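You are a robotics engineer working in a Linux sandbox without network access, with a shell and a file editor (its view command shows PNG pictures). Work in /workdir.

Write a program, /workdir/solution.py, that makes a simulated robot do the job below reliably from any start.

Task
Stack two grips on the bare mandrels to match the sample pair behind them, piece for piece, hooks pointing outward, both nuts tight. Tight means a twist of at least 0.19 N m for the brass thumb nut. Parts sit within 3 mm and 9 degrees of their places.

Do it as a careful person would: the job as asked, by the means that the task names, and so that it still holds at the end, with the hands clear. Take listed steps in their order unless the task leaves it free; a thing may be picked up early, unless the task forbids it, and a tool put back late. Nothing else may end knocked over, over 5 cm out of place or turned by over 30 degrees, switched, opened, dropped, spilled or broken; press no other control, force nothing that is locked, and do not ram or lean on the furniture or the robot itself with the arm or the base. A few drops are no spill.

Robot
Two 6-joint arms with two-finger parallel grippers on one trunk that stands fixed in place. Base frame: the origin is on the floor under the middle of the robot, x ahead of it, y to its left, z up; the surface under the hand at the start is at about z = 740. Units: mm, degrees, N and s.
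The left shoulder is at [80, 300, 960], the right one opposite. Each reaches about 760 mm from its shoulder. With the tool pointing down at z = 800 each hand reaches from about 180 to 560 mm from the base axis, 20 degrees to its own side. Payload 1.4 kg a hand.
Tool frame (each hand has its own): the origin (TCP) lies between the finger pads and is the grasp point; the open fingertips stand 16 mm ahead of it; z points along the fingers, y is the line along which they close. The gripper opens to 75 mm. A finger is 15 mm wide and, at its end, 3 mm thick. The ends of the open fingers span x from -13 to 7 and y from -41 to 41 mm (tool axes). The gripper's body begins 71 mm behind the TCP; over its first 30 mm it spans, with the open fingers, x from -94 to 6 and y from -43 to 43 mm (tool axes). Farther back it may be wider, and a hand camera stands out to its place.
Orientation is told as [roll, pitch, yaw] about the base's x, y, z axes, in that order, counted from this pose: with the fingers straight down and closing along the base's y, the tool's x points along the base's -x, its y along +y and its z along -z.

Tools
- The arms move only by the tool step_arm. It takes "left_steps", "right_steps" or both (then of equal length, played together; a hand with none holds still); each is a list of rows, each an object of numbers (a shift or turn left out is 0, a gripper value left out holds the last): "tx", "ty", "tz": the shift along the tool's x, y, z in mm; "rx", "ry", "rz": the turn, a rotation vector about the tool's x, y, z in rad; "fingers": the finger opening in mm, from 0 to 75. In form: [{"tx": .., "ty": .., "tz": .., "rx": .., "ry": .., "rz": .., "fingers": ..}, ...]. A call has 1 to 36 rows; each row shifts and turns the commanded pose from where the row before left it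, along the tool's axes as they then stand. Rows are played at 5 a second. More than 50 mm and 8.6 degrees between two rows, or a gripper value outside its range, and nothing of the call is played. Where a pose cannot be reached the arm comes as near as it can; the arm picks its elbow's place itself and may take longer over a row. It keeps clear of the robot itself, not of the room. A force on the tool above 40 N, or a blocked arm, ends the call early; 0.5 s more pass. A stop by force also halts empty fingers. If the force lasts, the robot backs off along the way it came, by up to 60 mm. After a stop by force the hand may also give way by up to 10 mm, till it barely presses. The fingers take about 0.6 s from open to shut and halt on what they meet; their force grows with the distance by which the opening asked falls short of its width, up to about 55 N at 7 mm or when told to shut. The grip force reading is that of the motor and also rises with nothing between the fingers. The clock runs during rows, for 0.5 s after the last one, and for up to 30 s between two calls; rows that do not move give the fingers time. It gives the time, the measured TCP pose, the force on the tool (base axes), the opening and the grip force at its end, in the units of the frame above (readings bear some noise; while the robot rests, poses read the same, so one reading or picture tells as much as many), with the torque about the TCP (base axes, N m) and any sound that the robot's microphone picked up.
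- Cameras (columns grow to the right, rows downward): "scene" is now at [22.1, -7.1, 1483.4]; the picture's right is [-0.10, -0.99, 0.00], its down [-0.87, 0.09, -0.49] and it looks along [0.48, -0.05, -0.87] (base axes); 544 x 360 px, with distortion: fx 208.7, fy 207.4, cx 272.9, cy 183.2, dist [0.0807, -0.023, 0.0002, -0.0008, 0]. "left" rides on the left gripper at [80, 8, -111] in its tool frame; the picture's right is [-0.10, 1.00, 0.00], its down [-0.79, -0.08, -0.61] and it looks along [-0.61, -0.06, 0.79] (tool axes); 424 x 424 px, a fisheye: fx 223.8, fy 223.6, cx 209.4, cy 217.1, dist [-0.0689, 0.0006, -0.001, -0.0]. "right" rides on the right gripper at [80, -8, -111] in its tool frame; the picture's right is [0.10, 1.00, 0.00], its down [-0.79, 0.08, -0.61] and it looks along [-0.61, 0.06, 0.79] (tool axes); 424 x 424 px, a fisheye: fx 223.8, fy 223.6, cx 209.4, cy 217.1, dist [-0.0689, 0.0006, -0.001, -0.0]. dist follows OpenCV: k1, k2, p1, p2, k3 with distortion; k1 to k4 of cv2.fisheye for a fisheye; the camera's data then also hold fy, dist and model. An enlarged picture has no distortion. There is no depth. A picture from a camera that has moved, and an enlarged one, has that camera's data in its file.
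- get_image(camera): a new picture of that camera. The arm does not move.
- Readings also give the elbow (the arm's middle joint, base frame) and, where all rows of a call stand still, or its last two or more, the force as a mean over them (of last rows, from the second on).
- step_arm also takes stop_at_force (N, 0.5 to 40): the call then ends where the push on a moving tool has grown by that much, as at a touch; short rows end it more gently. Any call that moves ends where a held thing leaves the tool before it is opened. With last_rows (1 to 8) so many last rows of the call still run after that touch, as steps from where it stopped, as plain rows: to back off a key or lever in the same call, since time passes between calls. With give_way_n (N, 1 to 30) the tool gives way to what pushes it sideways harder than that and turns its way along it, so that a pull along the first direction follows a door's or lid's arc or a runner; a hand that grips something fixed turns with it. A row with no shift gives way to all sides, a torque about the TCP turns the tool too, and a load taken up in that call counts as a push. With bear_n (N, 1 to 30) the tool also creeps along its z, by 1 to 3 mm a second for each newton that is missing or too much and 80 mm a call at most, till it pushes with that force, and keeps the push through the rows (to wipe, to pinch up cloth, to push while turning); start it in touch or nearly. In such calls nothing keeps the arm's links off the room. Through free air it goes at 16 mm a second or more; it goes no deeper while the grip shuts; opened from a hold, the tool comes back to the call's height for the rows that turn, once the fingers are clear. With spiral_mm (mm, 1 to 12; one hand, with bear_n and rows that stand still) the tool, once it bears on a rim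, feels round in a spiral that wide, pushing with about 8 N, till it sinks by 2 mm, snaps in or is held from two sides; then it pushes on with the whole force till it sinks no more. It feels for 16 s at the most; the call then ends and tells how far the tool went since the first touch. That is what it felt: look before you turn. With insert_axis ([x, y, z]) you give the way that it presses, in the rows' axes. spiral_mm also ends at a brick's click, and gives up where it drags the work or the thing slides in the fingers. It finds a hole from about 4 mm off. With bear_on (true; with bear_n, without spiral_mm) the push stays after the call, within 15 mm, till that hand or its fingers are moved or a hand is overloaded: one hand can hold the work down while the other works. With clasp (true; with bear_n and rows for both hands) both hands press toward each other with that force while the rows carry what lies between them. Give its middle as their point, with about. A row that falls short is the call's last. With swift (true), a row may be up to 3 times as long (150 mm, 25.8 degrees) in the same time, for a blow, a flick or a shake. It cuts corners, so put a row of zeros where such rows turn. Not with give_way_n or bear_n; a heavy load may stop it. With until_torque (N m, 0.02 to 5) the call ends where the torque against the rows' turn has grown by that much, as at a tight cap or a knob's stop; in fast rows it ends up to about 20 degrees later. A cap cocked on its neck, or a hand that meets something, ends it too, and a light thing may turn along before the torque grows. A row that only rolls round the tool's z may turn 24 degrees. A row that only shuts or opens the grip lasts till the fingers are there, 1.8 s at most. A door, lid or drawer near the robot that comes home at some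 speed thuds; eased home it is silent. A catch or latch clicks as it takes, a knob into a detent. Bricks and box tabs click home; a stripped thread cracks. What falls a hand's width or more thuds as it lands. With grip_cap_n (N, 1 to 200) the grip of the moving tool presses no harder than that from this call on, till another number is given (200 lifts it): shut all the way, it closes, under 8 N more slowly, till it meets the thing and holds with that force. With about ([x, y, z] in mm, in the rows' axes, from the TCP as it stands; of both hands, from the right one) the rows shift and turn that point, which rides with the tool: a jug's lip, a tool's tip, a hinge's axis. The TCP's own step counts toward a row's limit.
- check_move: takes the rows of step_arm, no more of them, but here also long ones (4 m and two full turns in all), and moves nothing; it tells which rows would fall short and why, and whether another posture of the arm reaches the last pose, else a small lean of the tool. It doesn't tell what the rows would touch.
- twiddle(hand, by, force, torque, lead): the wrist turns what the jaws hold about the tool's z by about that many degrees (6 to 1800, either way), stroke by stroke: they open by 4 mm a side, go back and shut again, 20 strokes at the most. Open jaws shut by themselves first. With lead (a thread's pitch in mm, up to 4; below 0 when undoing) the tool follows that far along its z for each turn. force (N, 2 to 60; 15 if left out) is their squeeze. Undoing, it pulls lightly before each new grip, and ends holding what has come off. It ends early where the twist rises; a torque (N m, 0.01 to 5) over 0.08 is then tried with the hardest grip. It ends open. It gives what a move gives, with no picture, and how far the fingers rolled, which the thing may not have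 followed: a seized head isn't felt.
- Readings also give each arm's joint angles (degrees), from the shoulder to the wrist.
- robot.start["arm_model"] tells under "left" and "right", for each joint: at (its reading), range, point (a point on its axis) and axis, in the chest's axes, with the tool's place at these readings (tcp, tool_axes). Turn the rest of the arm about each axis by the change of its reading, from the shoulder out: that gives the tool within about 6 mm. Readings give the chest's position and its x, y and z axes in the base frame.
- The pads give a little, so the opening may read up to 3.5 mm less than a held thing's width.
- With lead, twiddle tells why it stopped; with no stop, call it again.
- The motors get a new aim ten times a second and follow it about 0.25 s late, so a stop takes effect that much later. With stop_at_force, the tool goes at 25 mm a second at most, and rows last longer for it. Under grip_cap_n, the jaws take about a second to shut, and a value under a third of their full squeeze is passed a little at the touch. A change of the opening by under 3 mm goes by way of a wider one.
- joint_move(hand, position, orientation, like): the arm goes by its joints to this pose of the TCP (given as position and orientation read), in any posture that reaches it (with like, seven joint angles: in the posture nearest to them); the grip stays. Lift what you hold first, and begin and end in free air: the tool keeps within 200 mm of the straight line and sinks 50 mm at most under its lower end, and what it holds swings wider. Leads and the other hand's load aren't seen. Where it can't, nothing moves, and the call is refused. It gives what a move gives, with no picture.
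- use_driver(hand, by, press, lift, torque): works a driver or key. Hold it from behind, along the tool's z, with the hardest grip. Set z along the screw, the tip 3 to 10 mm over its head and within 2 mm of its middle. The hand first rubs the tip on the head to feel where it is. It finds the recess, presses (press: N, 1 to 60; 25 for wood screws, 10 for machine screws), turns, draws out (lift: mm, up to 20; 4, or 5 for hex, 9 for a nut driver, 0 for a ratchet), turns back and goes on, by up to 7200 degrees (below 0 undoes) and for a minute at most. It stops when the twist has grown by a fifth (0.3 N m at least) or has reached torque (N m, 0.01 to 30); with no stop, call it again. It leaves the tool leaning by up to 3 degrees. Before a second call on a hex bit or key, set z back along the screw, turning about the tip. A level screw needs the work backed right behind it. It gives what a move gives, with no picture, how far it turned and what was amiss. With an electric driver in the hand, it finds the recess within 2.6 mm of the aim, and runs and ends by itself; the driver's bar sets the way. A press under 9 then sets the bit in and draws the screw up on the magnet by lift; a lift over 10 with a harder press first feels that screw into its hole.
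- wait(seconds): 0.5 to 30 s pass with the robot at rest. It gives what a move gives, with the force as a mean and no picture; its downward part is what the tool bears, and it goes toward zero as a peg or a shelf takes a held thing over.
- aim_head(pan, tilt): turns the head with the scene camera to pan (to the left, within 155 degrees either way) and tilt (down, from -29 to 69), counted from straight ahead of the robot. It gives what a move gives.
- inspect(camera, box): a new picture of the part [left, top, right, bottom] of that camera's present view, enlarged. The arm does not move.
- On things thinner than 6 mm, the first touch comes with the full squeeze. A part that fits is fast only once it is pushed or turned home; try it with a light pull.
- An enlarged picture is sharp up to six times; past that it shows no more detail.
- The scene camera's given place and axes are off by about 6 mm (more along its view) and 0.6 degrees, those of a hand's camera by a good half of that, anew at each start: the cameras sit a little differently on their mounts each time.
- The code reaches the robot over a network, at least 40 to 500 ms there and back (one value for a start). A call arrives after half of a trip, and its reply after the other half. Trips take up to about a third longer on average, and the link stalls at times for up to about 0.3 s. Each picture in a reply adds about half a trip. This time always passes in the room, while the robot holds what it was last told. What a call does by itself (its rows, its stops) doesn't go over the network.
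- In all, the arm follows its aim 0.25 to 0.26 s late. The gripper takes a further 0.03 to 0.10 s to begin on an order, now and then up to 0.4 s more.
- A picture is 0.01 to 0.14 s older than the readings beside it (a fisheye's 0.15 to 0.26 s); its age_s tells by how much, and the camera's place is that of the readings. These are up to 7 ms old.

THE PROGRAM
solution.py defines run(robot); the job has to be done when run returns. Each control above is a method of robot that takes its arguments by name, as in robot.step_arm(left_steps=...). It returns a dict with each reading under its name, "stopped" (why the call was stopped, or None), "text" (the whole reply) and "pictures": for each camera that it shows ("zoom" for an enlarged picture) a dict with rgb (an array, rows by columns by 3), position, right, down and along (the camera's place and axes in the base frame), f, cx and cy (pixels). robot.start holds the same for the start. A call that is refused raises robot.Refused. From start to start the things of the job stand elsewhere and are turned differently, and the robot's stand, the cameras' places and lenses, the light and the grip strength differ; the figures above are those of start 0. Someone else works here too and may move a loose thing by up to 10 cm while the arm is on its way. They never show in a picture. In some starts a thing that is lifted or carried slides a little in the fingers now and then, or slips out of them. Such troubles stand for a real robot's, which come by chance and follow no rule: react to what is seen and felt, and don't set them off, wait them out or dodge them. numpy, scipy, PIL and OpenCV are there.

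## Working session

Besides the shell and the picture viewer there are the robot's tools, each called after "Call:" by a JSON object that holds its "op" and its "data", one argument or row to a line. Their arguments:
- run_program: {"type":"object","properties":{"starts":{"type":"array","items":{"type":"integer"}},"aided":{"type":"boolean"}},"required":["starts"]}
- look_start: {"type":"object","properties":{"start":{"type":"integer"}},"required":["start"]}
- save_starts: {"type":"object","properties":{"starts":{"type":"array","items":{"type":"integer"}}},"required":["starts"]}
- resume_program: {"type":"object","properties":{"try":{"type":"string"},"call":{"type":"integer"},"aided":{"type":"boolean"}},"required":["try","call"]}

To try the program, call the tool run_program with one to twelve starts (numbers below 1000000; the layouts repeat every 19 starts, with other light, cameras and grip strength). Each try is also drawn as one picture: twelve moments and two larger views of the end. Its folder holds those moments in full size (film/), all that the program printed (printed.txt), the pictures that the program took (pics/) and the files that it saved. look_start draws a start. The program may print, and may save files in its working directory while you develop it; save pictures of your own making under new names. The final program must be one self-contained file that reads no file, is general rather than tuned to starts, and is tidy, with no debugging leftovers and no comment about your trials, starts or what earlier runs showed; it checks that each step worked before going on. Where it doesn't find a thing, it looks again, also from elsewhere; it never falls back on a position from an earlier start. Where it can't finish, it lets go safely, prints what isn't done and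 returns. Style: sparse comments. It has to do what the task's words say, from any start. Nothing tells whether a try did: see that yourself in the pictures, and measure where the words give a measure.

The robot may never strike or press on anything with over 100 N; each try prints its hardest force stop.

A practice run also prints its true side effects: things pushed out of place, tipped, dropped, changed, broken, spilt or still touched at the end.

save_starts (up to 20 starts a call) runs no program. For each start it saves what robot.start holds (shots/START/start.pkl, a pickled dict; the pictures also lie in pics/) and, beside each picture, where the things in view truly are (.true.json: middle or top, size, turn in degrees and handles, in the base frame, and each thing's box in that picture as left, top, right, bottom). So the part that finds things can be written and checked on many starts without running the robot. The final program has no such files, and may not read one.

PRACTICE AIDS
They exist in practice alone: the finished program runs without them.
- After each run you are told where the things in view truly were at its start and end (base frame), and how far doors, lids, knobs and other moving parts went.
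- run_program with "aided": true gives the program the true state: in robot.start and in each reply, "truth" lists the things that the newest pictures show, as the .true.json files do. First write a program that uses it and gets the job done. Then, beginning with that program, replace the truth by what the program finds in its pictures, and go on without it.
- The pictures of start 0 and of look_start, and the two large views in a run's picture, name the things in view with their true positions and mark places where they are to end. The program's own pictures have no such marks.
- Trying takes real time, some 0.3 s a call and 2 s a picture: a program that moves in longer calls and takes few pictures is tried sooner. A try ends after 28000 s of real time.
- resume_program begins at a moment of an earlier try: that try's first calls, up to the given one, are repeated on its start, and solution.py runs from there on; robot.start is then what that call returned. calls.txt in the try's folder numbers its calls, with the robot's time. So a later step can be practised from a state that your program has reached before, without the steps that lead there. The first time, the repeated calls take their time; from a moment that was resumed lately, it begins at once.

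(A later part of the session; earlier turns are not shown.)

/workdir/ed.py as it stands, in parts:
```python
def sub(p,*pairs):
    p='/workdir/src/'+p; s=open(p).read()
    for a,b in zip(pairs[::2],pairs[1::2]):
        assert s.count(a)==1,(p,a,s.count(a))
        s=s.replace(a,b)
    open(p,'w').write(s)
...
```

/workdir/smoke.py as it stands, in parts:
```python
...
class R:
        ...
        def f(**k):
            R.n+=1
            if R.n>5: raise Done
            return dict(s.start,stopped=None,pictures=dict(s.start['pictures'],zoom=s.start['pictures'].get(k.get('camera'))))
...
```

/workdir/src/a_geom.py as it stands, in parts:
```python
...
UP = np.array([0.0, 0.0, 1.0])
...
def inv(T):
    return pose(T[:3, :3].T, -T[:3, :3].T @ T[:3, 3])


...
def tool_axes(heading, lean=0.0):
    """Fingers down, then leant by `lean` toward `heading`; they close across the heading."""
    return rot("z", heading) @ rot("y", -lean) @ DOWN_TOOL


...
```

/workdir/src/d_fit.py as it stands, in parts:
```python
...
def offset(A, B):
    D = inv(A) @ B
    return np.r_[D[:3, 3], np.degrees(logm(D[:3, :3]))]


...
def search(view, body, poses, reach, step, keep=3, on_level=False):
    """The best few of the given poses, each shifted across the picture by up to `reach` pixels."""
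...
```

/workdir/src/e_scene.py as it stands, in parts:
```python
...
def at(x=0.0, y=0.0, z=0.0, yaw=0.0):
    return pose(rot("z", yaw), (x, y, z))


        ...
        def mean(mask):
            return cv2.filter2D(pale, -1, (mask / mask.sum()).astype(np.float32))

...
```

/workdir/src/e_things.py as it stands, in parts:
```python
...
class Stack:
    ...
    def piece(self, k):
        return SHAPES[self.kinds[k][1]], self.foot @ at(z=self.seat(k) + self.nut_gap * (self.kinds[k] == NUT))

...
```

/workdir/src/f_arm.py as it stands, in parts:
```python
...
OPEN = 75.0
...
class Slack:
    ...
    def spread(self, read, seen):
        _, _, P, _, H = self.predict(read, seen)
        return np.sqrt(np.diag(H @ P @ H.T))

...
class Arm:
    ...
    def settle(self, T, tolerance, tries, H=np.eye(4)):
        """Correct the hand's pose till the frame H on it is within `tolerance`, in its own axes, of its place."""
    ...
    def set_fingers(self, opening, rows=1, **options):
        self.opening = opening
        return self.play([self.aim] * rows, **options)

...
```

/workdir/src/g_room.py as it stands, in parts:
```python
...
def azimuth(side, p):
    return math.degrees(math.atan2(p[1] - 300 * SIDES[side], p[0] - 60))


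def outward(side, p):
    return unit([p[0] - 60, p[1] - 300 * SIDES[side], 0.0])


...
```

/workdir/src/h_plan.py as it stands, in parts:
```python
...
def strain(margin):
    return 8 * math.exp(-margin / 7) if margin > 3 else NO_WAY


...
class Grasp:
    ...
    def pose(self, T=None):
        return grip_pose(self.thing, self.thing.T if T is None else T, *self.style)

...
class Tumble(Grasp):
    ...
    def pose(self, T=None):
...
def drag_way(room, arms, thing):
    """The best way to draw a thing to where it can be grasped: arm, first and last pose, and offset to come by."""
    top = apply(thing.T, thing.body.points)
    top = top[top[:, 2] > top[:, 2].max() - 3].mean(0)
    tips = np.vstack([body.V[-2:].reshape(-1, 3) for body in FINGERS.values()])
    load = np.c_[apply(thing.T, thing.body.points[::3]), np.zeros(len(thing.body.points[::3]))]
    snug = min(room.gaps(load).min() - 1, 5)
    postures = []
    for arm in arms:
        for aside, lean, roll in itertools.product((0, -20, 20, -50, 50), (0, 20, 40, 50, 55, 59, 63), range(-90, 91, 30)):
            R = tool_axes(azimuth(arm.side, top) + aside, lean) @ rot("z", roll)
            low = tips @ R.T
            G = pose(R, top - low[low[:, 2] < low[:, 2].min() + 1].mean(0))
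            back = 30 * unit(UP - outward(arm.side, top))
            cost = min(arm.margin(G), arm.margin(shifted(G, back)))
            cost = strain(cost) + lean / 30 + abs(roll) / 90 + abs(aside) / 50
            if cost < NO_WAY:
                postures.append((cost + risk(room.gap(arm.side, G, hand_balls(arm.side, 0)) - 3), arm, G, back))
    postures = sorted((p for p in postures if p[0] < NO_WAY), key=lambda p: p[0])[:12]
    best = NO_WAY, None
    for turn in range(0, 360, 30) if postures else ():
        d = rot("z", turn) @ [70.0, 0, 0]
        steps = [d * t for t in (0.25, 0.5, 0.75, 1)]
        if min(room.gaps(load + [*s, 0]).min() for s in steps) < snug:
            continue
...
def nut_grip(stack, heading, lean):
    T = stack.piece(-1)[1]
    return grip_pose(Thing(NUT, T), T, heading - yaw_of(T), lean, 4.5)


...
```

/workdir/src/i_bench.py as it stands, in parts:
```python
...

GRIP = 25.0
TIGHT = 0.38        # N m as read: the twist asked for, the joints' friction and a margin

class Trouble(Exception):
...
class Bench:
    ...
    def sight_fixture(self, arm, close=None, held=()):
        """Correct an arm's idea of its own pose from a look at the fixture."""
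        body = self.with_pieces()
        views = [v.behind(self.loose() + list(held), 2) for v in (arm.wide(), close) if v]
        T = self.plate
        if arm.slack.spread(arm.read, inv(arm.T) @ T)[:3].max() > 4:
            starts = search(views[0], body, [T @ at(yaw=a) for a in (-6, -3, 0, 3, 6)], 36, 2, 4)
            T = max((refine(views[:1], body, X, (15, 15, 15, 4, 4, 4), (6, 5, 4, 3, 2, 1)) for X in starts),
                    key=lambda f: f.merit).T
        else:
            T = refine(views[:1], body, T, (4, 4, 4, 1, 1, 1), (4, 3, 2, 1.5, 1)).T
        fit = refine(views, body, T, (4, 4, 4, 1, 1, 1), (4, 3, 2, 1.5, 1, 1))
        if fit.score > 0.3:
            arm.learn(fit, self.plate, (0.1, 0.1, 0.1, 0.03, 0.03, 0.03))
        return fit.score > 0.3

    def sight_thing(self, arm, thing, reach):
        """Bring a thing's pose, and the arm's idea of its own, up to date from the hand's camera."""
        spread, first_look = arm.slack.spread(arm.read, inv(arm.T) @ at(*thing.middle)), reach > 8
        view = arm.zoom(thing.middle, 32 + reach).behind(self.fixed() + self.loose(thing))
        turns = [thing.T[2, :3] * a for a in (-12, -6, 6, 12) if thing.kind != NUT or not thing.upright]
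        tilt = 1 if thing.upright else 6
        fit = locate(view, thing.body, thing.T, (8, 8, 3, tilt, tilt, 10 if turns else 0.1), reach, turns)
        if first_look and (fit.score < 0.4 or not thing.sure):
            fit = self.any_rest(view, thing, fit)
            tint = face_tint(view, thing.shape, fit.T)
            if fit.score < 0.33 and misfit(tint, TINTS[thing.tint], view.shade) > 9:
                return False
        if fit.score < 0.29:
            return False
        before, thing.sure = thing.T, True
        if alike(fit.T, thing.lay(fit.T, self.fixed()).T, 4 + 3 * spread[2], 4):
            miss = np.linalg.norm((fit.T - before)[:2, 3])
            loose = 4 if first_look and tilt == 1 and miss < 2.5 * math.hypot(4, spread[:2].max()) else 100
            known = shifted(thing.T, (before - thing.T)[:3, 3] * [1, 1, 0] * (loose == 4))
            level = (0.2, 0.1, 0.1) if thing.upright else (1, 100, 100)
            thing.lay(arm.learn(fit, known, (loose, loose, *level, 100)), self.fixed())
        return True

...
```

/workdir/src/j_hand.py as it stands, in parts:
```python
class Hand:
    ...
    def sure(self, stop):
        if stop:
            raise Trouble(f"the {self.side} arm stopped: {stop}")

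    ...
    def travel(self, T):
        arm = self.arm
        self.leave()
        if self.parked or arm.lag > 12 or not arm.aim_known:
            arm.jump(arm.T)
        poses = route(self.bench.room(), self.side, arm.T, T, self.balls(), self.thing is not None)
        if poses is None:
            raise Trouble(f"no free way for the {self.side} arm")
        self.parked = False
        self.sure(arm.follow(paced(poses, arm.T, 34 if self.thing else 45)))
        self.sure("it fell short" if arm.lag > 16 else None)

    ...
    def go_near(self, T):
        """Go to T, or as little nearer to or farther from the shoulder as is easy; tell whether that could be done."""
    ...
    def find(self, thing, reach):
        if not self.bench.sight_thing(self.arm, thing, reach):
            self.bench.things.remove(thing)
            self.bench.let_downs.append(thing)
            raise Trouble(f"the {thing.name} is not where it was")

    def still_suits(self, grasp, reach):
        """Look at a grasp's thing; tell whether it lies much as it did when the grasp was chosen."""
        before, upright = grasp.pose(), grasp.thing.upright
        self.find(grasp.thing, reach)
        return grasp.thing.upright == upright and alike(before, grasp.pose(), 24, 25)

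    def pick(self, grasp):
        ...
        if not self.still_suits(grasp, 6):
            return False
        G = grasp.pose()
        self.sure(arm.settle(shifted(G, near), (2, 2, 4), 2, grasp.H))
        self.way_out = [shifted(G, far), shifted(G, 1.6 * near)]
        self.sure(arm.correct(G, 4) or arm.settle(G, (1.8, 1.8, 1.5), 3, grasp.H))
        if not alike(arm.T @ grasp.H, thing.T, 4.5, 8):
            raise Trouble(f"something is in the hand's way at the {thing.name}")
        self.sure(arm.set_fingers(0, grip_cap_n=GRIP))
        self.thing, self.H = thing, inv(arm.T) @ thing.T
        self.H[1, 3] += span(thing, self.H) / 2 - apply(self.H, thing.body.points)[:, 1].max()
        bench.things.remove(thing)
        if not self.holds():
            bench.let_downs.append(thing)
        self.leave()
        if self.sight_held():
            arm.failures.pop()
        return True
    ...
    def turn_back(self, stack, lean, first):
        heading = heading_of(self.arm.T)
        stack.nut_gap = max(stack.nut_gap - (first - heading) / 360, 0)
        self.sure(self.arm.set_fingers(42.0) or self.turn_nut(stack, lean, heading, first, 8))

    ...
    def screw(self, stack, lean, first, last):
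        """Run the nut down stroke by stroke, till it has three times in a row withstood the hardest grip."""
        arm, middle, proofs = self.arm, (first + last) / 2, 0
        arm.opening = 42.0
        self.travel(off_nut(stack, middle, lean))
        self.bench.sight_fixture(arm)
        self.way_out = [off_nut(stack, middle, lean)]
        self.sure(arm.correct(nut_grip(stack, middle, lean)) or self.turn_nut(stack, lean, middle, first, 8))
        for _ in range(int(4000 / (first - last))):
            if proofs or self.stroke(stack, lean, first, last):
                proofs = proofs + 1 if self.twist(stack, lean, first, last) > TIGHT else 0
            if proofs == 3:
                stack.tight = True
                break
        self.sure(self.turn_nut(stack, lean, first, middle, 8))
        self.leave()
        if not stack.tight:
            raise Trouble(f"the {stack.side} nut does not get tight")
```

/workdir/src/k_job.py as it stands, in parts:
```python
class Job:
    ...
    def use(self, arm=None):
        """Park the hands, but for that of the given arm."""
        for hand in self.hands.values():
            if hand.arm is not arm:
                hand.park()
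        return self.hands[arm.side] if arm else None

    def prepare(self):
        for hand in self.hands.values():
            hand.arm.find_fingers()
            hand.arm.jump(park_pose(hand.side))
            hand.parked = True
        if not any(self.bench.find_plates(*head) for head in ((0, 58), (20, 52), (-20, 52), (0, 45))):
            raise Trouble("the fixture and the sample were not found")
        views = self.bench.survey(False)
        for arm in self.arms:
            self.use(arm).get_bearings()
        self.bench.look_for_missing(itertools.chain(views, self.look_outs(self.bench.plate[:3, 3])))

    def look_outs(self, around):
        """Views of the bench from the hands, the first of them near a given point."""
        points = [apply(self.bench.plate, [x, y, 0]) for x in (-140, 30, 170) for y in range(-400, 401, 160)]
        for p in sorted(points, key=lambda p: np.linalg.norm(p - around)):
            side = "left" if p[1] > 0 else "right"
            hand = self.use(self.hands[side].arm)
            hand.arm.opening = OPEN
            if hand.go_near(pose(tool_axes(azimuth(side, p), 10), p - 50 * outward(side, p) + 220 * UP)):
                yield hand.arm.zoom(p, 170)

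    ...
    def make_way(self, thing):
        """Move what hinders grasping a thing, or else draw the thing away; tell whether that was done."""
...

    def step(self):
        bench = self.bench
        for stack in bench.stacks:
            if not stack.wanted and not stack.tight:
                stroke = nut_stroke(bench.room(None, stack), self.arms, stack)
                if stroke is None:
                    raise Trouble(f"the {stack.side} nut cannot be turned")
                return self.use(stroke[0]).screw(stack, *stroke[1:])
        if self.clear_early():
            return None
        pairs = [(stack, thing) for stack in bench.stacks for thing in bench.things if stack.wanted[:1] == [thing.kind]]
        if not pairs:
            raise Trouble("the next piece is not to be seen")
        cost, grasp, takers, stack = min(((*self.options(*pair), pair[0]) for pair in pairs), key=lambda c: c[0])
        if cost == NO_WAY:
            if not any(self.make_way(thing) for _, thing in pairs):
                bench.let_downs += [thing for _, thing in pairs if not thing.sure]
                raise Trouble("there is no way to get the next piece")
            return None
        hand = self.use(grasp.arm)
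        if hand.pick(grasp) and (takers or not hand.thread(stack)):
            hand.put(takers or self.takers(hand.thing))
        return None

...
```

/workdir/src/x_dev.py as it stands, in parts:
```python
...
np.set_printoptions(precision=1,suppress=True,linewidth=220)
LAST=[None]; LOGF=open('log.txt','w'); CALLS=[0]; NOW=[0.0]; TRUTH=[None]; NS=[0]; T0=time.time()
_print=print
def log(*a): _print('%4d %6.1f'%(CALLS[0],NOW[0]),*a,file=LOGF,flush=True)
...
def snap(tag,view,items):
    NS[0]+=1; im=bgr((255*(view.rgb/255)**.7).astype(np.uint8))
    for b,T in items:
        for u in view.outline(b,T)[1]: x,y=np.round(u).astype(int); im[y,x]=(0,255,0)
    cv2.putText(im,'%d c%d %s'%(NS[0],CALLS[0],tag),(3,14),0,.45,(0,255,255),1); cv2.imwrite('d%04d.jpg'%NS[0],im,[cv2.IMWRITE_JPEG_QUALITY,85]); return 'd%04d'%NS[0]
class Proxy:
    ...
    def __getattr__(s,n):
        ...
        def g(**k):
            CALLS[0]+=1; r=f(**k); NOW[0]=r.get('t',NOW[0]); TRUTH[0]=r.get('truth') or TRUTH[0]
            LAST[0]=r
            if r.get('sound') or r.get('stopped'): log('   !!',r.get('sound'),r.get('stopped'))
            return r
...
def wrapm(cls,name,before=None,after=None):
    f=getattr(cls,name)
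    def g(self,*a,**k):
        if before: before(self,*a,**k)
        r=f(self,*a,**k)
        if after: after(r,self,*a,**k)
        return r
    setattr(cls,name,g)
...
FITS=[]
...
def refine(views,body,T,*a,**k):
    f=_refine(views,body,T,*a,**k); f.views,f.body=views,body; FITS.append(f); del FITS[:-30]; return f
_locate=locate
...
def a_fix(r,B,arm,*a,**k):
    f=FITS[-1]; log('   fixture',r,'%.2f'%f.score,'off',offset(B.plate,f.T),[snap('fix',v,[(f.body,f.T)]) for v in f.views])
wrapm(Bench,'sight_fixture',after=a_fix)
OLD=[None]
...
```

```bash
cd /workdir && export OMP_NUM_THREADS=1 && cp -r src old/src_v6 && python3 - <<'E'
import sys; sys.path.insert(0,'/workdir')
from ed import *
sub('i_bench.py','''        T = self.plate
        if arm.slack.spread(arm.read, inv(arm.T) @ T)[:3].max() > 4:
            starts = search(views[0], body, [T @ at(yaw=a) for a in (-6, -3, 0, 3, 6)], 36, 2, 4)
            T = max((refine(views[:1], body, X, (15, 15, 15, 4, 4, 4), (6, 5, 4, 3, 2, 1)) for X in starts),
                    key=lambda f: f.merit).T
        else:
            T = refine(views[:1], body, T, (4, 4, 4, 1, 1, 1), (4, 3, 2, 1.5, 1)).T
        fit = refine(views, body, T, (4, 4, 4, 1, 1, 1), (4, 3, 2, 1.5, 1, 1))
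''','''
        def fit_from(T, sigma, widths):
            rough = refine(views[:1], body, T, sigma, widths)
            return refine(views, body, rough.T, (4, 4, 4, 1, 1, 1), (4, 3, 2, 1.5, 1, 1))

        fit = fit_from(self.plate, (4, 4, 4, 1, 1, 1), (4, 3, 2, 1.5, 1))
        if fit.score < 0.46 or arm.slack.spread(arm.read, inv(arm.T) @ self.plate)[:3].max() > 4:
            for T in search(views[0], body, [self.plate @ at(yaw=a) for a in (-6, -3, 0, 3, 6)], 36, 2, 4):
                fit = max(fit, fit_from(T, (15, 15, 15, 4, 4, 4), (6, 5, 4, 3, 2, 1)), key=lambda f: f.merit)
''',
'''(fit.score < 0.4 or not thing.sure):''','''(fit.score < 0.4 or not thing.sure or not thing.upright):''')
sub('j_hand.py','''        self.sure(arm.set_fingers(0, grip_cap_n=GRIP))
''','''        self.sure(arm.set_fingers(0, grip_cap_n=TOUCH) or arm.set_fingers(0, grip_cap_n=GRIP))
''','''        arm = self.arm
        G = nut_grip(stack, heading, lean)
        self.sure(arm.settle(G, (1.5, 1.5, 2), 4, inv(G) @ stack.piece(-1)[1]) or arm.set_fingers(0, grip_cap_n=grip))
        if abs(arm.width - 23.5) > 3:
            raise Trouble("the nut is not between the fingers")
''','''        """Shut the fingers on the nut, anew higher if they meet the piece under it, or lower if they miss it."""
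        arm = self.arm
        for _ in range(3):
            G = nut_grip(stack, heading, lean)
            self.sure(arm.settle(G, (1.5, 1.5, 2), 4, inv(G) @ stack.piece(-1)[1]))
            self.sure(arm.set_fingers(0, grip_cap_n=grip))
            if abs(arm.width - NUT_WIDTH) < 3:
                return
            stack.nut_gap += math.copysign(2.5, arm.width - NUT_WIDTH)
            self.sure(arm.set_fingers(NUT_OPENING))
        raise Trouble("the nut is not between the fingers")
''','self.arm.set_fingers(42.0)','self.arm.set_fingers(NUT_OPENING)','arm.opening = 42.0','arm.opening = NUT_OPENING',
'''    def still_suits(self''','''    def look_at(self, thing):
        p = thing.middle
        self.arm.opening = OPEN
        self.go_near(pose(tool_axes(azimuth(self.side, p), 30), p - 60 * outward(self.side, p) + 70 * UP))
        self.find(thing, 24)

    def still_suits(self''')
sub('i_bench.py','GRIP = 25.0\n','TOUCH, GRIP = 6.0, 25.0\nNUT_WIDTH, NUT_OPENING = 23.5, 42.0\n')
sub('h_plan.py','lean, 4.5)','lean, 5.0)','''        for aside, lean, roll in itertools.product((0, -20, 20, -50, 50), (0, 20, 40, 50, 55, 59, 63), range(-90, 91, 30)):
''','''        for aside, lean, roll, beyond in itertools.product((0, -20, 20, -50, 50), (0, 20, 40, 50, 55, 59, 63),
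                                                           range(-90, 91, 30), (4, -5)):
''','''            G = pose(R, top - low[low[:, 2] < low[:, 2].min() + 1].mean(0))
''','''            G = pose(R, top + beyond * outward(arm.side, top) - low[low[:, 2] < low[:, 2].min() + 1].mean(0))
''','''            cost = strain(cost) + lean / 30 + abs(roll) / 90 + abs(aside) / 50
''','''            cost = strain(cost + 1) + lean / 30 + abs(roll) / 90 + abs(aside) / 50 + (4 - beyond) * 0.7
''')
sub('k_job.py','''            if not any(self.make_way(thing) for _, thing in pairs):
                bench.let_downs += [thing for _, thing in pairs if not thing.sure]
                raise Trouble("there is no way to get the next piece")
            return None
''','''            return self.get_at([thing for _, thing in pairs])
''','''    def step(self):
''','''    def get_at(self, things):
        """Do something about things none of which can be grasped."""
        if not any(self.make_way(thing) for thing in things):
            unsure = [thing for thing in things if not thing.sure]
            if not unsure:
                raise Trouble("there is no way to get the next piece")
            self.nearest(unsure[0].middle).look_at(unsure[0])

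    def step(self):
''','''    def prepare(self):''','''    def nearest(self, p):
        return self.use(self.hands["left" if p[1] > 0 else "right"].arm)

    def prepare(self):''','''            side = "left" if p[1] > 0 else "right"
            hand = self.use(self.hands[side].arm)
            hand.arm.opening = OPEN
''','''            hand = self.nearest(p)
            hand.arm.opening, side = OPEN, hand.side
''')
sub('x_dev.py','''            CALLS[0]+=1; r=f(**k)''','''            if time.time()-T0>CAP: raise RuntimeError('time cap')
            CALLS[0]+=1; r=f(**k)''','T0=time.time()\n','T0=time.time(); CAP=3800\n',
'''    f=FITS[-1]; log('   fixture',r,'%.2f'%f.score,'off',offset(B.plate,f.T),[snap('fix',v,[(f.body,f.T)]) for v in f.views])''','''    fs=[f for f in FITS if f.six]; f=max(fs,key=lambda f:f.merit); log('   fixture',r,'%.2f'%f.score,'(first %.2f n%d)'%(fs[0].score,len(fs)),'off',offset(B.plate,f.T),[snap('fix',v,[(f.body,f.T)]) for v in f.views])''',
'wrapm(Bench,\'sight_fixture\',after=a_fix)','wrapm(Bench,\'sight_fixture\',lambda *a,**k:FITS.clear(),a_fix)',
'f.views,f.body=views,body;','f.views,f.body,f.six=views,body,a[1:2]==((4, 3, 2, 1.5, 1, 1),);')
E
./mk.sh run dev go; cat fake.py | head -60
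```

```text
2356 solution.py
undefined: set()
unknown attrs: set()
smoke ok
   0    0.0 /tmp/smoke

from dev import *
import time
SEQ={'left':[('brass','ferrule'),('black','ring'),('white','ring'),('dark','long block'),('white','ring'),('black','ring'),('dark','pommel'),('brass','ring'),NUT],
'right':[('steel','ferrule'),('red','ring'),('pale','short block'),('black','ring'),('pale','short block'),('red','ring'),('pale','pommel'),NUT]}
ROWS=[0]; LINES=[]; STICK[:]=0
def make(cls,d): o=cls.__new__(cls); o.__dict__.update(d); return o
def play(s,aims,**k):
    if not aims: return
    ROWS[0]+=len(aims)+4; s.aim=s.read=aims[-1]
    s.width=s.opening if s.opening else span(s.hand.thing,s.hand.H) if s.hand.thing else 28
Arm.play=play; Arm.jump=lambda s,T:None
Slack.true=lambda s,T:T; Slack.reading=lambda s,T,r=0:T
Bench.sight_thing=lambda *a,**k:True; Bench.sight_fixture=lambda *a,**k:True; Hand.sight_held=lambda s:setattr(s.arm,'width',span(s.thing,s.H)) or 1
Bench.next_piece_gain=lambda *a:10; Arm.zoom=lambda *a:None
def screw(h,st,*a): LINES.append('   screw %s %s'%(h.side,a)); st.tight=True
Hand.screw=screw
_drag=Hand.drag
def drag(h,t,a,b,k): LINES.append('DRAG %s %s %s %s tilt %d m %.0f'%(h.side,t.name,a[:3,3],b[:3,3],180-tilt_of(a),h.arm.margin(a))); _drag(h,t,a,b,k)
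Hand.drag=drag
_pick=Hand.pick
def pick(h,g): LINES.append('%s %s (%d,%d) %s p%d c%.1f'%(h.side[0],g.thing.name,*g.thing.T[:2,3],(g.style,'TUMBLE %.0f'%tilt_of(g.thing.T)) if type(g) is Tumble else g.style,g.play,g.weigh(h.bench.room(g.thing)))); return _pick(h,g)
Hand.pick=pick
_sw=shortest_way
def shortest_way(room,side,nodes,balls,c,l):
    if c<24: LINES.append('   route retry %d'%c)
    return _sw(room,side,nodes,balls,c,l)
def build(F,S,things):
    job=make(Job,{}); B=job.bench=Bench(None); B.plate,B.sample=F,S; B.things=things
    B.stacks=[Stack(F,s,SEQ[s]) for s in SIDES]; B.samples=[Stack(S,s,SEQ[s],len(SEQ[s])) for s in SIDES]; job.hands={}
    for s in SIDES:
        arm=make(Arm,dict(side=s,slack=Slack(s),read=park_pose(s),aim=park_pose(s),opening=75,width=75,failures=[],aim_known=True))
        job.hands[s]=arm.hand=make(Hand,dict(arm=arm,side=s,bench=B,thing=None,H=None,parked=True,way_out=[],tips_found={s:[] for s in SIDES}))
    job.arms=[h.arm for h in job.hands.values()]; return job
def tumble(job,n):
    rng=np.random.default_rng(n)
    for t in job.bench.things if 'f' in sys.argv[1] else []:
        if rng.random()<(.1 if t.shape=='ring' else .6):
            D=FALLEN[t.shape]; t.lay(at(*t.T[:2,3],TABLE_Z,rng.uniform(0,360))@resting(t.body,D[rng.integers(len(D))]),[])
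_put=Hand.put
def put(h,*a):
    t=h.thing; c=footing(h.side,t,h.H)[0]; _put(h,*a); LINES.append('   put doubt %.1f tilt %.0f'%(c,tilt_of(t.T)))
Hand.put=put
if __name__=='__main__':
  for n in map(int,sys.argv[2:]):
    F,S,th=pickle.load(open('v/lay%d.pkl'%n,'rb')); job=build(F,S,[Thing(k,T) for k,T in th]); tumble(job,n); ROWS[0]=0; LINES.clear(); t0=time.time(); err=''
    try:
        for s in SIDES: job.use(job.hands[s].arm).get_bearings()
        for k in range(90):
            if not all(s.tight for s in job.bench.stacks): job.step()
    except Trouble as e: err=str(e)
    if 'v' in sys.argv[1]: print('\n'.join(LINES))
    print(n,[s.count for s in job.bench.stacks],'picks',sum(l[0]!=' ' for l in LINES),'retries',sum('retry' in l for l in LINES),'sim %.0f s'%(ROWS[0]/5),'cpu %.0f'%(time.time()-t0),err)
```

```bash
cd /workdir && export OMP_NUM_THREADS=1 && (timeout 400 python3 fake.py n 19 20 21 & timeout 400 python3 fake.py f 22 23; wait)
```

```text
22 [9, 8] picks 32 retries 0 sim 1114 s cpu 80 
23 [9, 8] picks 28 retries 0 sim 961 s cpu 50 
19 [9, 8] picks 25 retries 0 sim 869 s cpu 55 
20 [9, 8] picks 23 retries 0 sim 763 s cpu 48 
21 [9, 8] picks 25 retries 0 sim 817 s cpu 49 
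```

Call:
{"op": "run_program", "data": {
  "starts": [56,57,62,63,64,65,66,67,68,69],
  "aided": true
}}

```text
start 56: the program ran to its end; ended at 1739 s after 903 calls; force stops 0; side effects: none; picture: runs/034_start56/film.png
truly, at the start (base frame, mm): brass ferrule middle [710.0, 230.0, 748.0], turned -144.0 degrees; black horn ring middle [270.0, -413.0, 744.0], turned -129.0 degrees; white bone ring middle [531.0, 226.0, 744.0], turned -61.0 degrees; dark grip block middle [601.0, -125.0, 760.0], turned 141.0 degrees; white bone ring middle [377.0, -222.0, 744.0], turned -104.0 degrees; black horn ring middle [404.0, 153.0, 744.0], turned 141.0 degrees; dark hooked pommel middle [290.0, 290.0, 756.0], turned -102.0 degrees; brass end ring middle [460.0, -235.0, 744.0], turned -173.0 degrees; steel ferrule middle [467.0, 321.0, 748.0], turned -114.0 degrees; red resin ring middle [418.0, -143.0, 744.0], turned -172.0 degrees; pale grip block middle [583.0, 132.0, 754.0], turned -178.0 degrees; black horn ring middle [537.0, -489.0, 744.0], turned -52.0 degrees; pale grip block middle [391.0, 28.0, 754.0], turned 40.0 degrees; red resin ring middle [618.0, 73.0, 744.0], turned -58.0 degrees; pale hooked pommel middle [564.0, -45.0, 756.0], turned -56.0 degrees; brass thumb nut middle [466.0, -348.0, 746.0], turned 36.0 degrees
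truly, at the end (base frame, mm): brass ferrule middle [495.0, 10.0, 764.0], turned 91.0 degrees; black horn ring middle [495.0, 10.0, 840.0], turned -92.0 degrees; white bone ring middle [495.0, 10.0, 784.0], turned -91.0 degrees; dark grip block middle [495.0, 10.0, 808.0], turned -90.0 degrees; white bone ring middle [495.0, 10.0, 832.0], turned -91.0 degrees; black horn ring middle [495.0, 10.0, 776.0], turned 90.0 degrees; dark hooked pommel middle [496.0, 22.0, 860.0], turned 88.0 degrees; brass end ring middle [495.0, 9.0, 880.0], turned -92.0 degrees; steel ferrule middle [495.0, -110.0, 764.0], turned 89.0 degrees; red resin ring middle [495.0, -110.0, 776.0], turned -92.0 degrees; pale grip block middle [495.0, -110.0, 830.0], turned 86.0 degrees; black horn ring middle [495.0, -110.0, 812.0], turned 86.0 degrees; pale grip block middle [495.0, -110.0, 794.0], turned 86.0 degrees; red resin ring middle [495.0, -110.0, 848.0], turned -93.0 degrees; pale hooked pommel middle [494.0, -122.0, 868.0], turned -93.0 degrees; brass thumb nut middle [495.0, 10.0, 890.0], turned 14.0 degrees

start 57: the program ran to its end; ended at 1882 s after 1250 calls; force stops 0; side effects: none; picture: runs/034_start57/film.png
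truly, at the start (base frame, mm): brass ferrule middle [578.0, 15.0, 748.0], turned 123.0 degrees; black horn ring middle [673.0, -214.0, 744.0], turned -156.0 degrees; white bone ring middle [550.0, -107.0, 744.0], turned 37.0 degrees; dark grip block middle [399.0, -75.0, 760.0], turned 84.0 degrees; white bone ring middle [345.0, -464.0, 744.0], turned 78.0 degrees; black horn ring middle [292.0, 237.0, 744.0], turned -147.0 degrees; dark hooked pommel middle [396.0, 93.0, 756.0], turned -99.0 degrees; brass end ring middle [334.0, -386.0, 744.0], turned -64.0 degrees; steel ferrule middle [450.0, 367.0, 748.0], turned -29.0 degrees; red resin ring middle [566.0, -249.0, 744.0], turned 13.0 degrees; pale grip block middle [557.0, 262.0, 754.0], turned -148.0 degrees; black horn ring middle [429.0, -176.0, 744.0], turned 177.0 degrees; pale grip block middle [355.0, -4.0, 754.0], turned 156.0 degrees; red resin ring middle [308.0, -294.0, 744.0], turned 115.0 degrees; pale hooked pommel middle [560.0, 380.0, 756.0], turned 64.0 degrees; brass thumb nut middle [438.0, -340.0, 746.0], turned 30.0 degrees
truly, at the end (base frame, mm): brass ferrule middle [495.0, 60.0, 764.0], turned 90.0 degrees; black horn ring middle [495.0, -60.0, 812.0], turned -91.0 degrees; white bone ring middle [495.0, 60.0, 784.0], turned 90.0 degrees; dark grip block middle [495.0, 60.0, 808.0], turned 90.0 degrees; white bone ring middle [495.0, 60.0, 832.0], turned 89.0 degrees; black horn ring middle [495.0, 60.0, 840.0], turned 90.0 degrees; dark hooked pommel middle [495.0, 72.0, 860.0], turned 90.0 degrees; brass end ring middle [495.0, 60.0, 880.0], turned -90.0 degrees; steel ferrule middle [495.0, -60.0, 764.0], turned 90.0 degrees; red resin ring middle [495.0, -59.0, 776.0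], turned 89.0 degrees; pale grip block middle [495.0, -60.0, 830.0], turned 88.0 degrees; black horn ring middle [495.0, 60.0, 776.0], turned 93.0 degrees; pale grip block middle [495.0, -60.0, 794.0], turned -92.0 degrees; red resin ring middle [495.0, -60.0, 848.0], turned -91.0 degrees; pale hooked pommel middle [495.0, -72.0, 868.0], turned -91.0 degrees; brass thumb nut middle [495.0, 60.0, 890.0], turned -43.0 degrees

start 62: the program ran to its end; ended at 2079 s after 1056 calls; force stops 0; side effects: none; picture: runs/034_start62/film.png
truly, at the start (base frame, mm): brass ferrule middle [328.0, 225.0, 748.0], turned -109.0 degrees; black horn ring middle [459.0, -186.0, 744.0], turned -77.0 degrees; white bone ring middle [417.0, 393.0, 744.0], turned 66.0 degrees; dark grip block middle [544.0, -226.0, 760.0], turned 51.0 degrees; white bone ring middle [657.0, -157.0, 744.0], turned 143.0 degrees; black horn ring middle [552.0, 64.0, 744.0], turned 168.0 degrees; dark hooked pommel middle [740.0, 324.0, 756.0], turned -89.0 degrees; brass end ring middle [551.0, -150.0, 744.0], turned 115.0 degrees; steel ferrule middle [392.0, 72.0, 748.0], turned 113.0 degrees; red resin ring middle [360.0, 9.0, 744.0], turned 18.0 degrees; pale grip block middle [281.0, 6.0, 754.0], turned -2.0 degrees; black horn ring middle [359.0, -260.0, 744.0], turned -22.0 degrees; pale grip block middle [525.0, 137.0, 754.0], turned 101.0 degrees; red resin ring middle [515.0, -383.0, 744.0], turned 175.0 degrees; pale hooked pommel middle [625.0, 63.0, 756.0], turned -8.0 degrees; brass thumb nut middle [592.0, -358.0, 746.0], turned 156.0 degrees
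truly, at the end (base frame, mm): brass ferrule middle [495.0, 60.0, 764.0], turned 90.0 degrees; black horn ring middle [495.0, 60.0, 840.0], turned -92.0 degrees; white bone ring middle [495.0, 60.0, 784.0], turned -89.0 degrees; dark grip block middle [495.0, 60.0, 808.0], turned -91.0 degrees; white bone ring middle [495.0, 60.0, 832.0], turned 88.0 degrees; black horn ring middle [495.0, 60.0, 776.0], turned 89.0 degrees; dark hooked pommel middle [495.0, 72.0, 860.0], turned 90.0 degrees; brass end ring middle [495.0, 61.0, 880.0], turned 89.0 degrees; steel ferrule middle [495.0, -60.0, 764.0], turned 90.0 degrees; red resin ring middle [495.0, -60.0, 848.0], turned 88.0 degrees; pale grip block middle [495.0, -60.0, 794.0], turned 89.0 degrees; black horn ring middle [495.0, -60.0, 812.0], turned 89.0 degrees; pale grip block middle [495.0, -60.0, 830.0], turned 89.0 degrees; red resin ring middle [495.0, -60.0, 776.0], turned -90.0 degrees; pale hooked pommel middle [495.0, -72.0, 868.0], turned -88.0 degrees; brass thumb nut middle [495.0, -60.0, 890.0], turned 149.0 degrees

start 63: the program ran to its end; ended at 2017 s after 1043 calls; force stops 0; side effects: none; picture: runs/034_start63/film.png
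truly, at the start (base frame, mm): brass ferrule middle [584.0, -97.0, 748.0], turned 147.0 degrees; black horn ring middle [534.0, -214.0, 744.0], turned 72.0 degrees; white bone ring middle [493.0, 104.0, 744.0], turned -60.0 degrees; dark grip block middle [408.0, -378.0, 760.0], turned 87.0 degrees; white bone ring middle [385.0, -226.0, 744.0], turned 106.0 degrees; black horn ring middle [735.0, 189.0, 744.0], turned -133.0 degrees; dark hooked pommel middle [447.0, 312.0, 756.0], turned -75.0 degrees; brass end ring middle [501.0, -453.0, 744.0], turned -49.0 degrees; steel ferrule middle [555.0, -27.0, 748.0], turned -43.0 degrees; red resin ring middle [357.0, -70.0, 744.0], turned -175.0 degrees; pale grip block middle [329.0, 64.0, 754.0], turned -152.0 degrees; black horn ring middle [650.0, -16.0, 744.0], turned 137.0 degrees; pale grip block middle [400.0, -156.0, 754.0], turned -41.0 degrees; red resin ring middle [723.0, -284.0, 744.0], turned 47.0 degrees; pale hooked pommel middle [513.0, 235.0, 756.0], turned 157.0 degrees; brass thumb nut middle [474.0, -324.0, 746.0], turned -129.0 degrees
truly, at the end (base frame, mm): brass ferrule middle [495.0, 10.0, 764.0], turned 90.0 degrees; black horn ring middle [495.0, -110.0, 812.0], turned 90.0 degrees; white bone ring middle [495.0, 10.0, 832.0], turned -89.0 degrees; dark grip block middle [495.0, 10.0, 808.0], turned -88.0 degrees; white bone ring middle [495.0, 10.0, 784.0], turned 90.0 degrees; black horn ring middle [495.0, 10.0, 840.0], turned 90.0 degrees; dark hooked pommel middle [495.0, 23.0, 860.0], turned 91.0 degrees; brass end ring middle [495.0, 9.0, 880.0], turned 90.0 degrees; steel ferrule middle [495.0, -110.0, 764.0], turned -90.0 degrees; red resin ring middle [495.0, -110.0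, 776.0], turned -90.0 degrees; pale grip block middle [495.0, -110.0, 794.0], turned -90.0 degrees; black horn ring middle [495.0, 10.0, 776.0], turned 90.0 degrees; pale grip block middle [495.0, -110.0, 830.0], turned 91.0 degrees; red resin ring middle [495.0, -110.0, 848.0], turned 90.0 degrees; pale hooked pommel middle [494.0, -122.0, 868.0], turned -91.0 degrees; brass thumb nut middle [495.0, -110.0, 890.0], turned -123.0 degrees

start 64: the program ran to its end; ended at 1830 s after 885 calls; force stops 0; side effects: none; picture: runs/034_start64/film.png
truly, at the start (base frame, mm): brass ferrule middle [555.0, 349.0, 748.0], turned -10.0 degrees; black horn ring middle [474.0, -33.0, 744.0], turned -48.0 degrees; white bone ring middle [571.0, 208.0, 744.0], turned 126.0 degrees; dark grip block middle [341.0, -209.0, 760.0], turned 15.0 degrees; white bone ring middle [544.0, -108.0, 744.0], turned 38.0 degrees; black horn ring middle [520.0, 472.0, 744.0], turned 25.0 degrees; dark hooked pommel middle [364.0, 263.0, 756.0], turned -172.0 degrees; brass end ring middle [400.0, 23.0, 744.0], turned 32.0 degrees; steel ferrule middle [552.0, 287.0, 748.0], turned -57.0 degrees; red resin ring middle [368.0, 159.0, 744.0], turned 115.0 degrees; pale grip block middle [678.0, 335.0, 754.0], turned 61.0 degrees; black horn ring middle [604.0, 51.0, 744.0], turned -141.0 degrees; pale grip block middle [347.0, 402.0, 754.0], turned 10.0 degrees; red resin ring middle [364.0, -83.0, 744.0], turned 158.0 degrees; pale hooked pommel middle [374.0, 493.0, 756.0], turned -139.0 degrees; brass thumb nut middle [601.0, -141.0, 746.0], turned 61.0 degrees
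truly, at the end (base frame, mm): brass ferrule middle [495.0, 160.0, 764.0], turned -90.0 degrees; black horn ring middle [495.0, 40.0, 812.0], turned -91.0 degrees; white bone ring middle [495.0, 160.0, 784.0], turned 90.0 degrees; dark grip block middle [495.0, 160.0, 808.0], turned 90.0 degrees; white bone ring middle [495.0, 160.0, 832.0], turned 90.0 degrees; black horn ring middle [495.0, 160.0, 776.0], turned -90.0 degrees; dark hooked pommel middle [495.0, 172.0, 860.0], turned 90.0 degrees; brass end ring middle [495.0, 160.0, 880.0], turned -90.0 degrees; steel ferrule middle [495.0, 40.0, 764.0], turned -89.0 degrees; red resin ring middle [495.0, 40.0, 848.0], turned 90.0 degrees; pale grip block middle [495.0, 40.0, 830.0], turned -92.0 degrees; black horn ring middle [495.0, 160.0, 840.0], turned -90.0 degrees; pale grip block middle [495.0, 40.0, 794.0], turned -91.0 degrees; red resin ring middle [495.0, 40.0, 776.0], turned -89.0 degrees; pale hooked pommel middle [495.0, 28.0, 868.0], turned -88.0 degrees; brass thumb nut middle [495.0, 40.0, 890.0], turned 37.0 degrees

start 65: the program ran to its end; ended at 2030 s after 951 calls; force stops 0; side effects: none; picture: runs/034_start65/film.png
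truly, at the start (base frame, mm): brass ferrule middle [470.0, 172.0, 748.0], turned 29.0 degrees; black horn ring middle [558.0, -434.0, 744.0], turned 31.0 degrees; white bone ring middle [573.0, -22.0, 744.0], turned 67.0 degrees; dark grip block middle [360.0, -209.0, 760.0], turned 176.0 degrees; white bone ring middle [307.0, -90.0, 744.0], turned -168.0 degrees; black horn ring middle [640.0, 354.0, 744.0], turned 39.0 degrees; dark hooked pommel middle [643.0, 190.0, 756.0], turned -85.0 degrees; brass end ring middle [417.0, -258.0, 744.0], turned 89.0 degrees; steel ferrule middle [568.0, 269.0, 748.0], turned -41.0 degrees; red resin ring middle [371.0, -152.0, 744.0], turned -159.0 degrees; pale grip block middle [321.0, 241.0, 754.0], turned 68.0 degrees; black horn ring middle [674.0, -156.0, 744.0], turned 64.0 degrees; pale grip block middle [387.0, 69.0, 754.0], turned 79.0 degrees; red resin ring middle [381.0, -372.0, 744.0], turned -131.0 degrees; pale hooked pommel middle [568.0, 144.0, 756.0], turned -100.0 degrees; brass thumb nut middle [531.0, -229.0, 746.0], turned 47.0 degrees
truly, at the end (base frame, mm): brass ferrule middle [495.0, 60.0, 764.0], turned -90.0 degrees; black horn ring middle [495.0, 60.0, 776.0], turned 89.0 degrees; white bone ring middle [495.0, 60.0, 832.0], turned 88.0 degrees; dark grip block middle [495.0, 60.0, 808.0], turned -90.0 degrees; white bone ring middle [495.0, 60.0, 784.0], turned -91.0 degrees; black horn ring middle [495.0, 60.0, 840.0], turned -93.0 degrees; dark hooked pommel middle [496.0, 72.0, 860.0], turned 86.0 degrees; brass end ring middle [495.0, 61.0, 880.0], turned 83.0 degrees; steel ferrule middle [495.0, -60.0, 764.0], turned -90.0 degrees; red resin ring middle [495.0, -60.0, 848.0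], turned -91.0 degrees; pale grip block middle [495.0, -60.0, 794.0], turned 89.0 degrees; black horn ring middle [495.0, -60.0, 812.0], turned 89.0 degrees; pale grip block middle [495.0, -60.0, 830.0], turned 89.0 degrees; red resin ring middle [495.0, -60.0, 776.0], turned -90.0 degrees; pale hooked pommel middle [495.0, -72.0, 868.0], turned -88.0 degrees; brass thumb nut middle [495.0, -60.0, 890.0], turned 42.0 degrees

start 66: the program ran to its end; ended at 1710 s after 933 calls; force stops 0; side effects: none; picture: runs/034_start66/film.png
truly, at the start (base frame, mm): brass ferrule middle [295.0, 302.0, 748.0], turned -137.0 degrees; black horn ring middle [601.0, -33.0, 744.0], turned -176.0 degrees; white bone ring middle [349.0, 235.0, 744.0], turned -15.0 degrees; dark grip block middle [772.0, -269.0, 760.0], turned 18.0 degrees; white bone ring middle [376.0, -255.0, 744.0], turned -176.0 degrees; black horn ring middle [426.0, 246.0, 744.0], turned 48.0 degrees; dark hooked pommel middle [418.0, 116.0, 756.0], turned -143.0 degrees; brass end ring middle [478.0, -218.0, 744.0], turned -38.0 degrees; steel ferrule middle [545.0, 140.0, 748.0], turned 157.0 degrees; red resin ring middle [334.0, -95.0, 744.0], turned -114.0 degrees; pale grip block middle [631.0, 200.0, 754.0], turned 113.0 degrees; black horn ring middle [594.0, -515.0, 744.0], turned 65.0 degrees; pale grip block middle [405.0, -180.0, 754.0], turned -168.0 degrees; red resin ring middle [546.0, -183.0, 744.0], turned 18.0 degrees; pale hooked pommel middle [540.0, 258.0, 756.0], turned -158.0 degrees; brass thumb nut middle [458.0, -315.0, 746.0], turned 96.0 degrees
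truly, at the end (base frame, mm): brass ferrule middle [495.0, 10.0, 764.0], turned 90.0 degrees; black horn ring middle [495.0, -110.0, 812.0], turned -91.0 degrees; white bone ring middle [495.0, 10.0, 784.0], turned -89.0 degrees; dark grip block middle [495.0, 10.0, 808.0], turned 90.0 degrees; white bone ring middle [495.0, 10.0, 832.0], turned -90.0 degrees; black horn ring middle [495.0, 10.0, 776.0], turned -90.0 degrees; dark hooked pommel middle [495.0, 22.0, 860.0], turned 91.0 degrees; brass end ring middle [495.0, 10.0, 880.0], turned 90.0 degrees; steel ferrule middle [495.0, -110.0, 764.0], turned 91.0 degrees; red resin ring middle [495.0, -110.0, 776.0], turned -90.0 degrees; pale grip block middle [495.0, -110.0, 830.0], turned 89.0 degrees; black horn ring middle [495.0, 10.0, 840.0], turned 90.0 degrees; pale grip block middle [495.0, -110.0, 794.0], turned -91.0 degrees; red resin ring middle [495.0, -110.0, 848.0], turned 90.0 degrees; pale hooked pommel middle [495.0, -122.0, 868.0], turned -88.0 degrees; brass thumb nut middle [495.0, -110.0, 890.0], turned 89.0 degrees

start 67: the program ran to its end; ended at 2104 s after 997 calls; force stops 0; side effects: none; picture: runs/034_start67/film.png
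truly, at the start (base frame, mm): brass ferrule middle [599.0, 227.0, 748.0], turned -68.0 degrees; black horn ring middle [567.0, -236.0, 744.0], turned 108.0 degrees; white bone ring middle [350.0, 171.0, 744.0], turned 106.0 degrees; dark grip block middle [334.0, -76.0, 760.0], turned -10.0 degrees; white bone ring middle [462.0, -228.0, 744.0], turned -94.0 degrees; black horn ring middle [461.0, 296.0, 744.0], turned -8.0 degrees; dark hooked pommel middle [422.0, 71.0, 756.0], turned 77.0 degrees; brass end ring middle [290.0, -262.0, 744.0], turned -39.0 degrees; steel ferrule middle [682.0, 239.0, 748.0], turned 68.0 degrees; red resin ring middle [530.0, -349.0, 744.0], turned -105.0 degrees; pale grip block middle [543.0, 371.0, 754.0], turned 5.0 degrees; black horn ring middle [613.0, -21.0, 744.0], turned 21.0 degrees; pale grip block middle [455.0, 180.0, 754.0], turned 0.0 degrees; red resin ring middle [580.0, 68.0, 744.0], turned -177.0 degrees; pale hooked pommel middle [282.0, 261.0, 756.0], turned 22.0 degrees; brass thumb nut middle [644.0, -279.0, 746.0], turned -122.0 degrees
truly, at the end (base frame, mm): brass ferrule middle [495.0, 110.0, 764.0], turned -89.0 degrees; black horn ring middle [495.0, -10.0, 812.0], turned -91.0 degrees; white bone ring middle [495.0, 110.0, 784.0], turned 91.0 degrees; dark grip block middle [495.0, 110.0, 808.0], turned -91.0 degrees; white bone ring middle [495.0, 110.0, 832.0], turned -92.0 degrees; black horn ring middle [495.0, 110.0, 776.0], turned -89.0 degrees; dark hooked pommel middle [496.0, 122.0, 860.0], turned 86.0 degrees; brass end ring middle [495.0, 111.0, 880.0], turned -95.0 degrees; steel ferrule middle [495.0, -10.0, 764.0], turned 89.0 degrees; red resin ring middle [495.0, -10.0,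 776.0], turned -91.0 degrees; pale grip block middle [495.0, -10.0, 794.0], turned -91.0 degrees; black horn ring middle [495.0, 110.0, 840.0], turned 87.0 degrees; pale grip block middle [495.0, -10.0, 830.0], turned 87.0 degrees; red resin ring middle [495.0, -10.0, 848.0], turned 87.0 degrees; pale hooked pommel middle [496.0, -22.0, 868.0], turned -87.0 degrees; brass thumb nut middle [495.0, 110.0, 890.0], turned -155.0 degrees

start 68: the program ran to its end; ended at 1955 s after 931 calls; force stops 0; side effects: none; picture: runs/034_start68/film.png
truly, at the start (base frame, mm): brass ferrule middle [435.0, 330.0, 748.0], turned 167.0 degrees; black horn ring middle [547.0, 146.0, 744.0], turned -160.0 degrees; white bone ring middle [362.0, -43.0, 744.0], turned 180.0 degrees; dark grip block middle [412.0, -274.0, 760.0], turned -174.0 degrees; white bone ring middle [533.0, -231.0, 744.0], turned 100.0 degrees; black horn ring middle [477.0, 404.0, 744.0], turned -163.0 degrees; dark hooked pommel middle [565.0, -112.0, 756.0], turned 109.0 degrees; brass end ring middle [546.0, 42.0, 744.0], turned 90.0 degrees; steel ferrule middle [586.0, 273.0, 748.0], turned 52.0 degrees; red resin ring middle [397.0, -117.0, 744.0], turned -92.0 degrees; pale grip block middle [759.0, 259.0, 754.0], turned -115.0 degrees; black horn ring middle [595.0, -468.0, 744.0], turned 17.0 degrees; pale grip block middle [402.0, 96.0, 754.0], turned 11.0 degrees; red resin ring middle [350.0, -394.0, 744.0], turned 57.0 degrees; pale hooked pommel middle [428.0, 193.0, 756.0], turned 12.0 degrees; brass thumb nut middle [600.0, -238.0, 746.0], turned -85.0 degrees
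truly, at the end (base frame, mm): brass ferrule middle [495.0, 60.0, 764.0], turned 90.0 degrees; black horn ring middle [495.0, 60.0, 840.0], turned 90.0 degrees; white bone ring middle [495.0, 60.0, 784.0], turned 90.0 degrees; dark grip block middle [495.0, 60.0, 808.0], turned -91.0 degrees; white bone ring middle [495.0, 60.0, 832.0], turned -91.0 degrees; black horn ring middle [495.0, 60.0, 776.0], turned 90.0 degrees; dark hooked pommel middle [495.0, 72.0, 860.0], turned 90.0 degrees; brass end ring middle [495.0, 60.0, 880.0], turned -91.0 degrees; steel ferrule middle [495.0, -60.0, 764.0], turned -90.0 degrees; red resin ring middle [495.0, -60.0, 776.0], turned -90.0 degrees; pale grip block middle [495.0, -60.0, 830.0], turned -91.0 degrees; black horn ring middle [495.0, -60.0, 812.0], turned 90.0 degrees; pale grip block middle [495.0, -60.0, 794.0], turned 90.0 degrees; red resin ring middle [495.0, -60.0, 848.0], turned 89.0 degrees; pale hooked pommel middle [494.0, -72.0, 868.0], turned -91.0 degrees; brass thumb nut middle [495.0, -60.0, 890.0], turned -66.0 degrees

start 69: the program ran to its end; ended at 1807 s after 903 calls; force stops 0; side effects: none; picture: runs/034_start69/film.png
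truly, at the start (base frame, mm): brass ferrule middle [376.0, 9.0, 748.0], turned -68.0 degrees; black horn ring middle [417.0, -144.0, 744.0], turned -164.0 degrees; white bone ring middle [578.0, 72.0, 744.0], turned -170.0 degrees; dark grip block middle [342.0, -231.0, 760.0], turned -179.0 degrees; white bone ring middle [430.0, -325.0, 744.0], turned 113.0 degrees; black horn ring middle [393.0, 443.0, 744.0], turned -30.0 degrees; dark hooked pommel middle [311.0, 73.0, 756.0], turned 77.0 degrees; brass end ring middle [716.0, -270.0, 744.0], turned -118.0 degrees; steel ferrule middle [595.0, 218.0, 748.0], turned 74.0 degrees; red resin ring middle [525.0, -278.0, 744.0], turned -143.0 degrees; pale grip block middle [449.0, 335.0, 754.0], turned -132.0 degrees; black horn ring middle [401.0, -454.0, 744.0], turned 175.0 degrees; pale grip block middle [314.0, 328.0, 754.0], turned 31.0 degrees; red resin ring middle [421.0, -74.0, 744.0], turned -62.0 degrees; pale hooked pommel middle [491.0, 178.0, 756.0], turned 51.0 degrees; brass thumb nut middle [421.0, -221.0, 746.0], turned -97.0 degrees
truly, at the end (base frame, mm): brass ferrule middle [495.0, 60.0, 764.0], turned -90.0 degrees; black horn ring middle [495.0, 60.0, 840.0], turned -90.0 degrees; white bone ring middle [495.0, 60.0, 784.0], turned 91.0 degrees; dark grip block middle [495.0, 60.0, 808.0], turned -91.0 degrees; white bone ring middle [495.0, 60.0, 832.0], turned -91.0 degrees; black horn ring middle [495.0, 60.0, 776.0], turned -89.0 degrees; dark hooked pommel middle [495.0, 72.0, 860.0], turned 89.0 degrees; brass end ring middle [495.0, 60.0, 880.0], turned -90.0 degrees; steel ferrule middle [495.0, -60.0, 764.0], turned 89.0 degrees; red resin ring middle [495.0, -60.0,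 776.0], turned -90.0 degrees; pale grip block middle [495.0, -60.0, 794.0], turned 90.0 degrees; black horn ring middle [495.0, -60.0, 812.0], turned -89.0 degrees; pale grip block middle [495.0, -60.0, 830.0], turned -90.0 degrees; red resin ring middle [495.0, -60.0, 848.0], turned -90.0 degrees; pale hooked pommel middle [496.0, -72.0, 868.0], turned -87.0 degrees; brass thumb nut middle [495.0, -60.0, 890.0], turned -92.0 degrees
```

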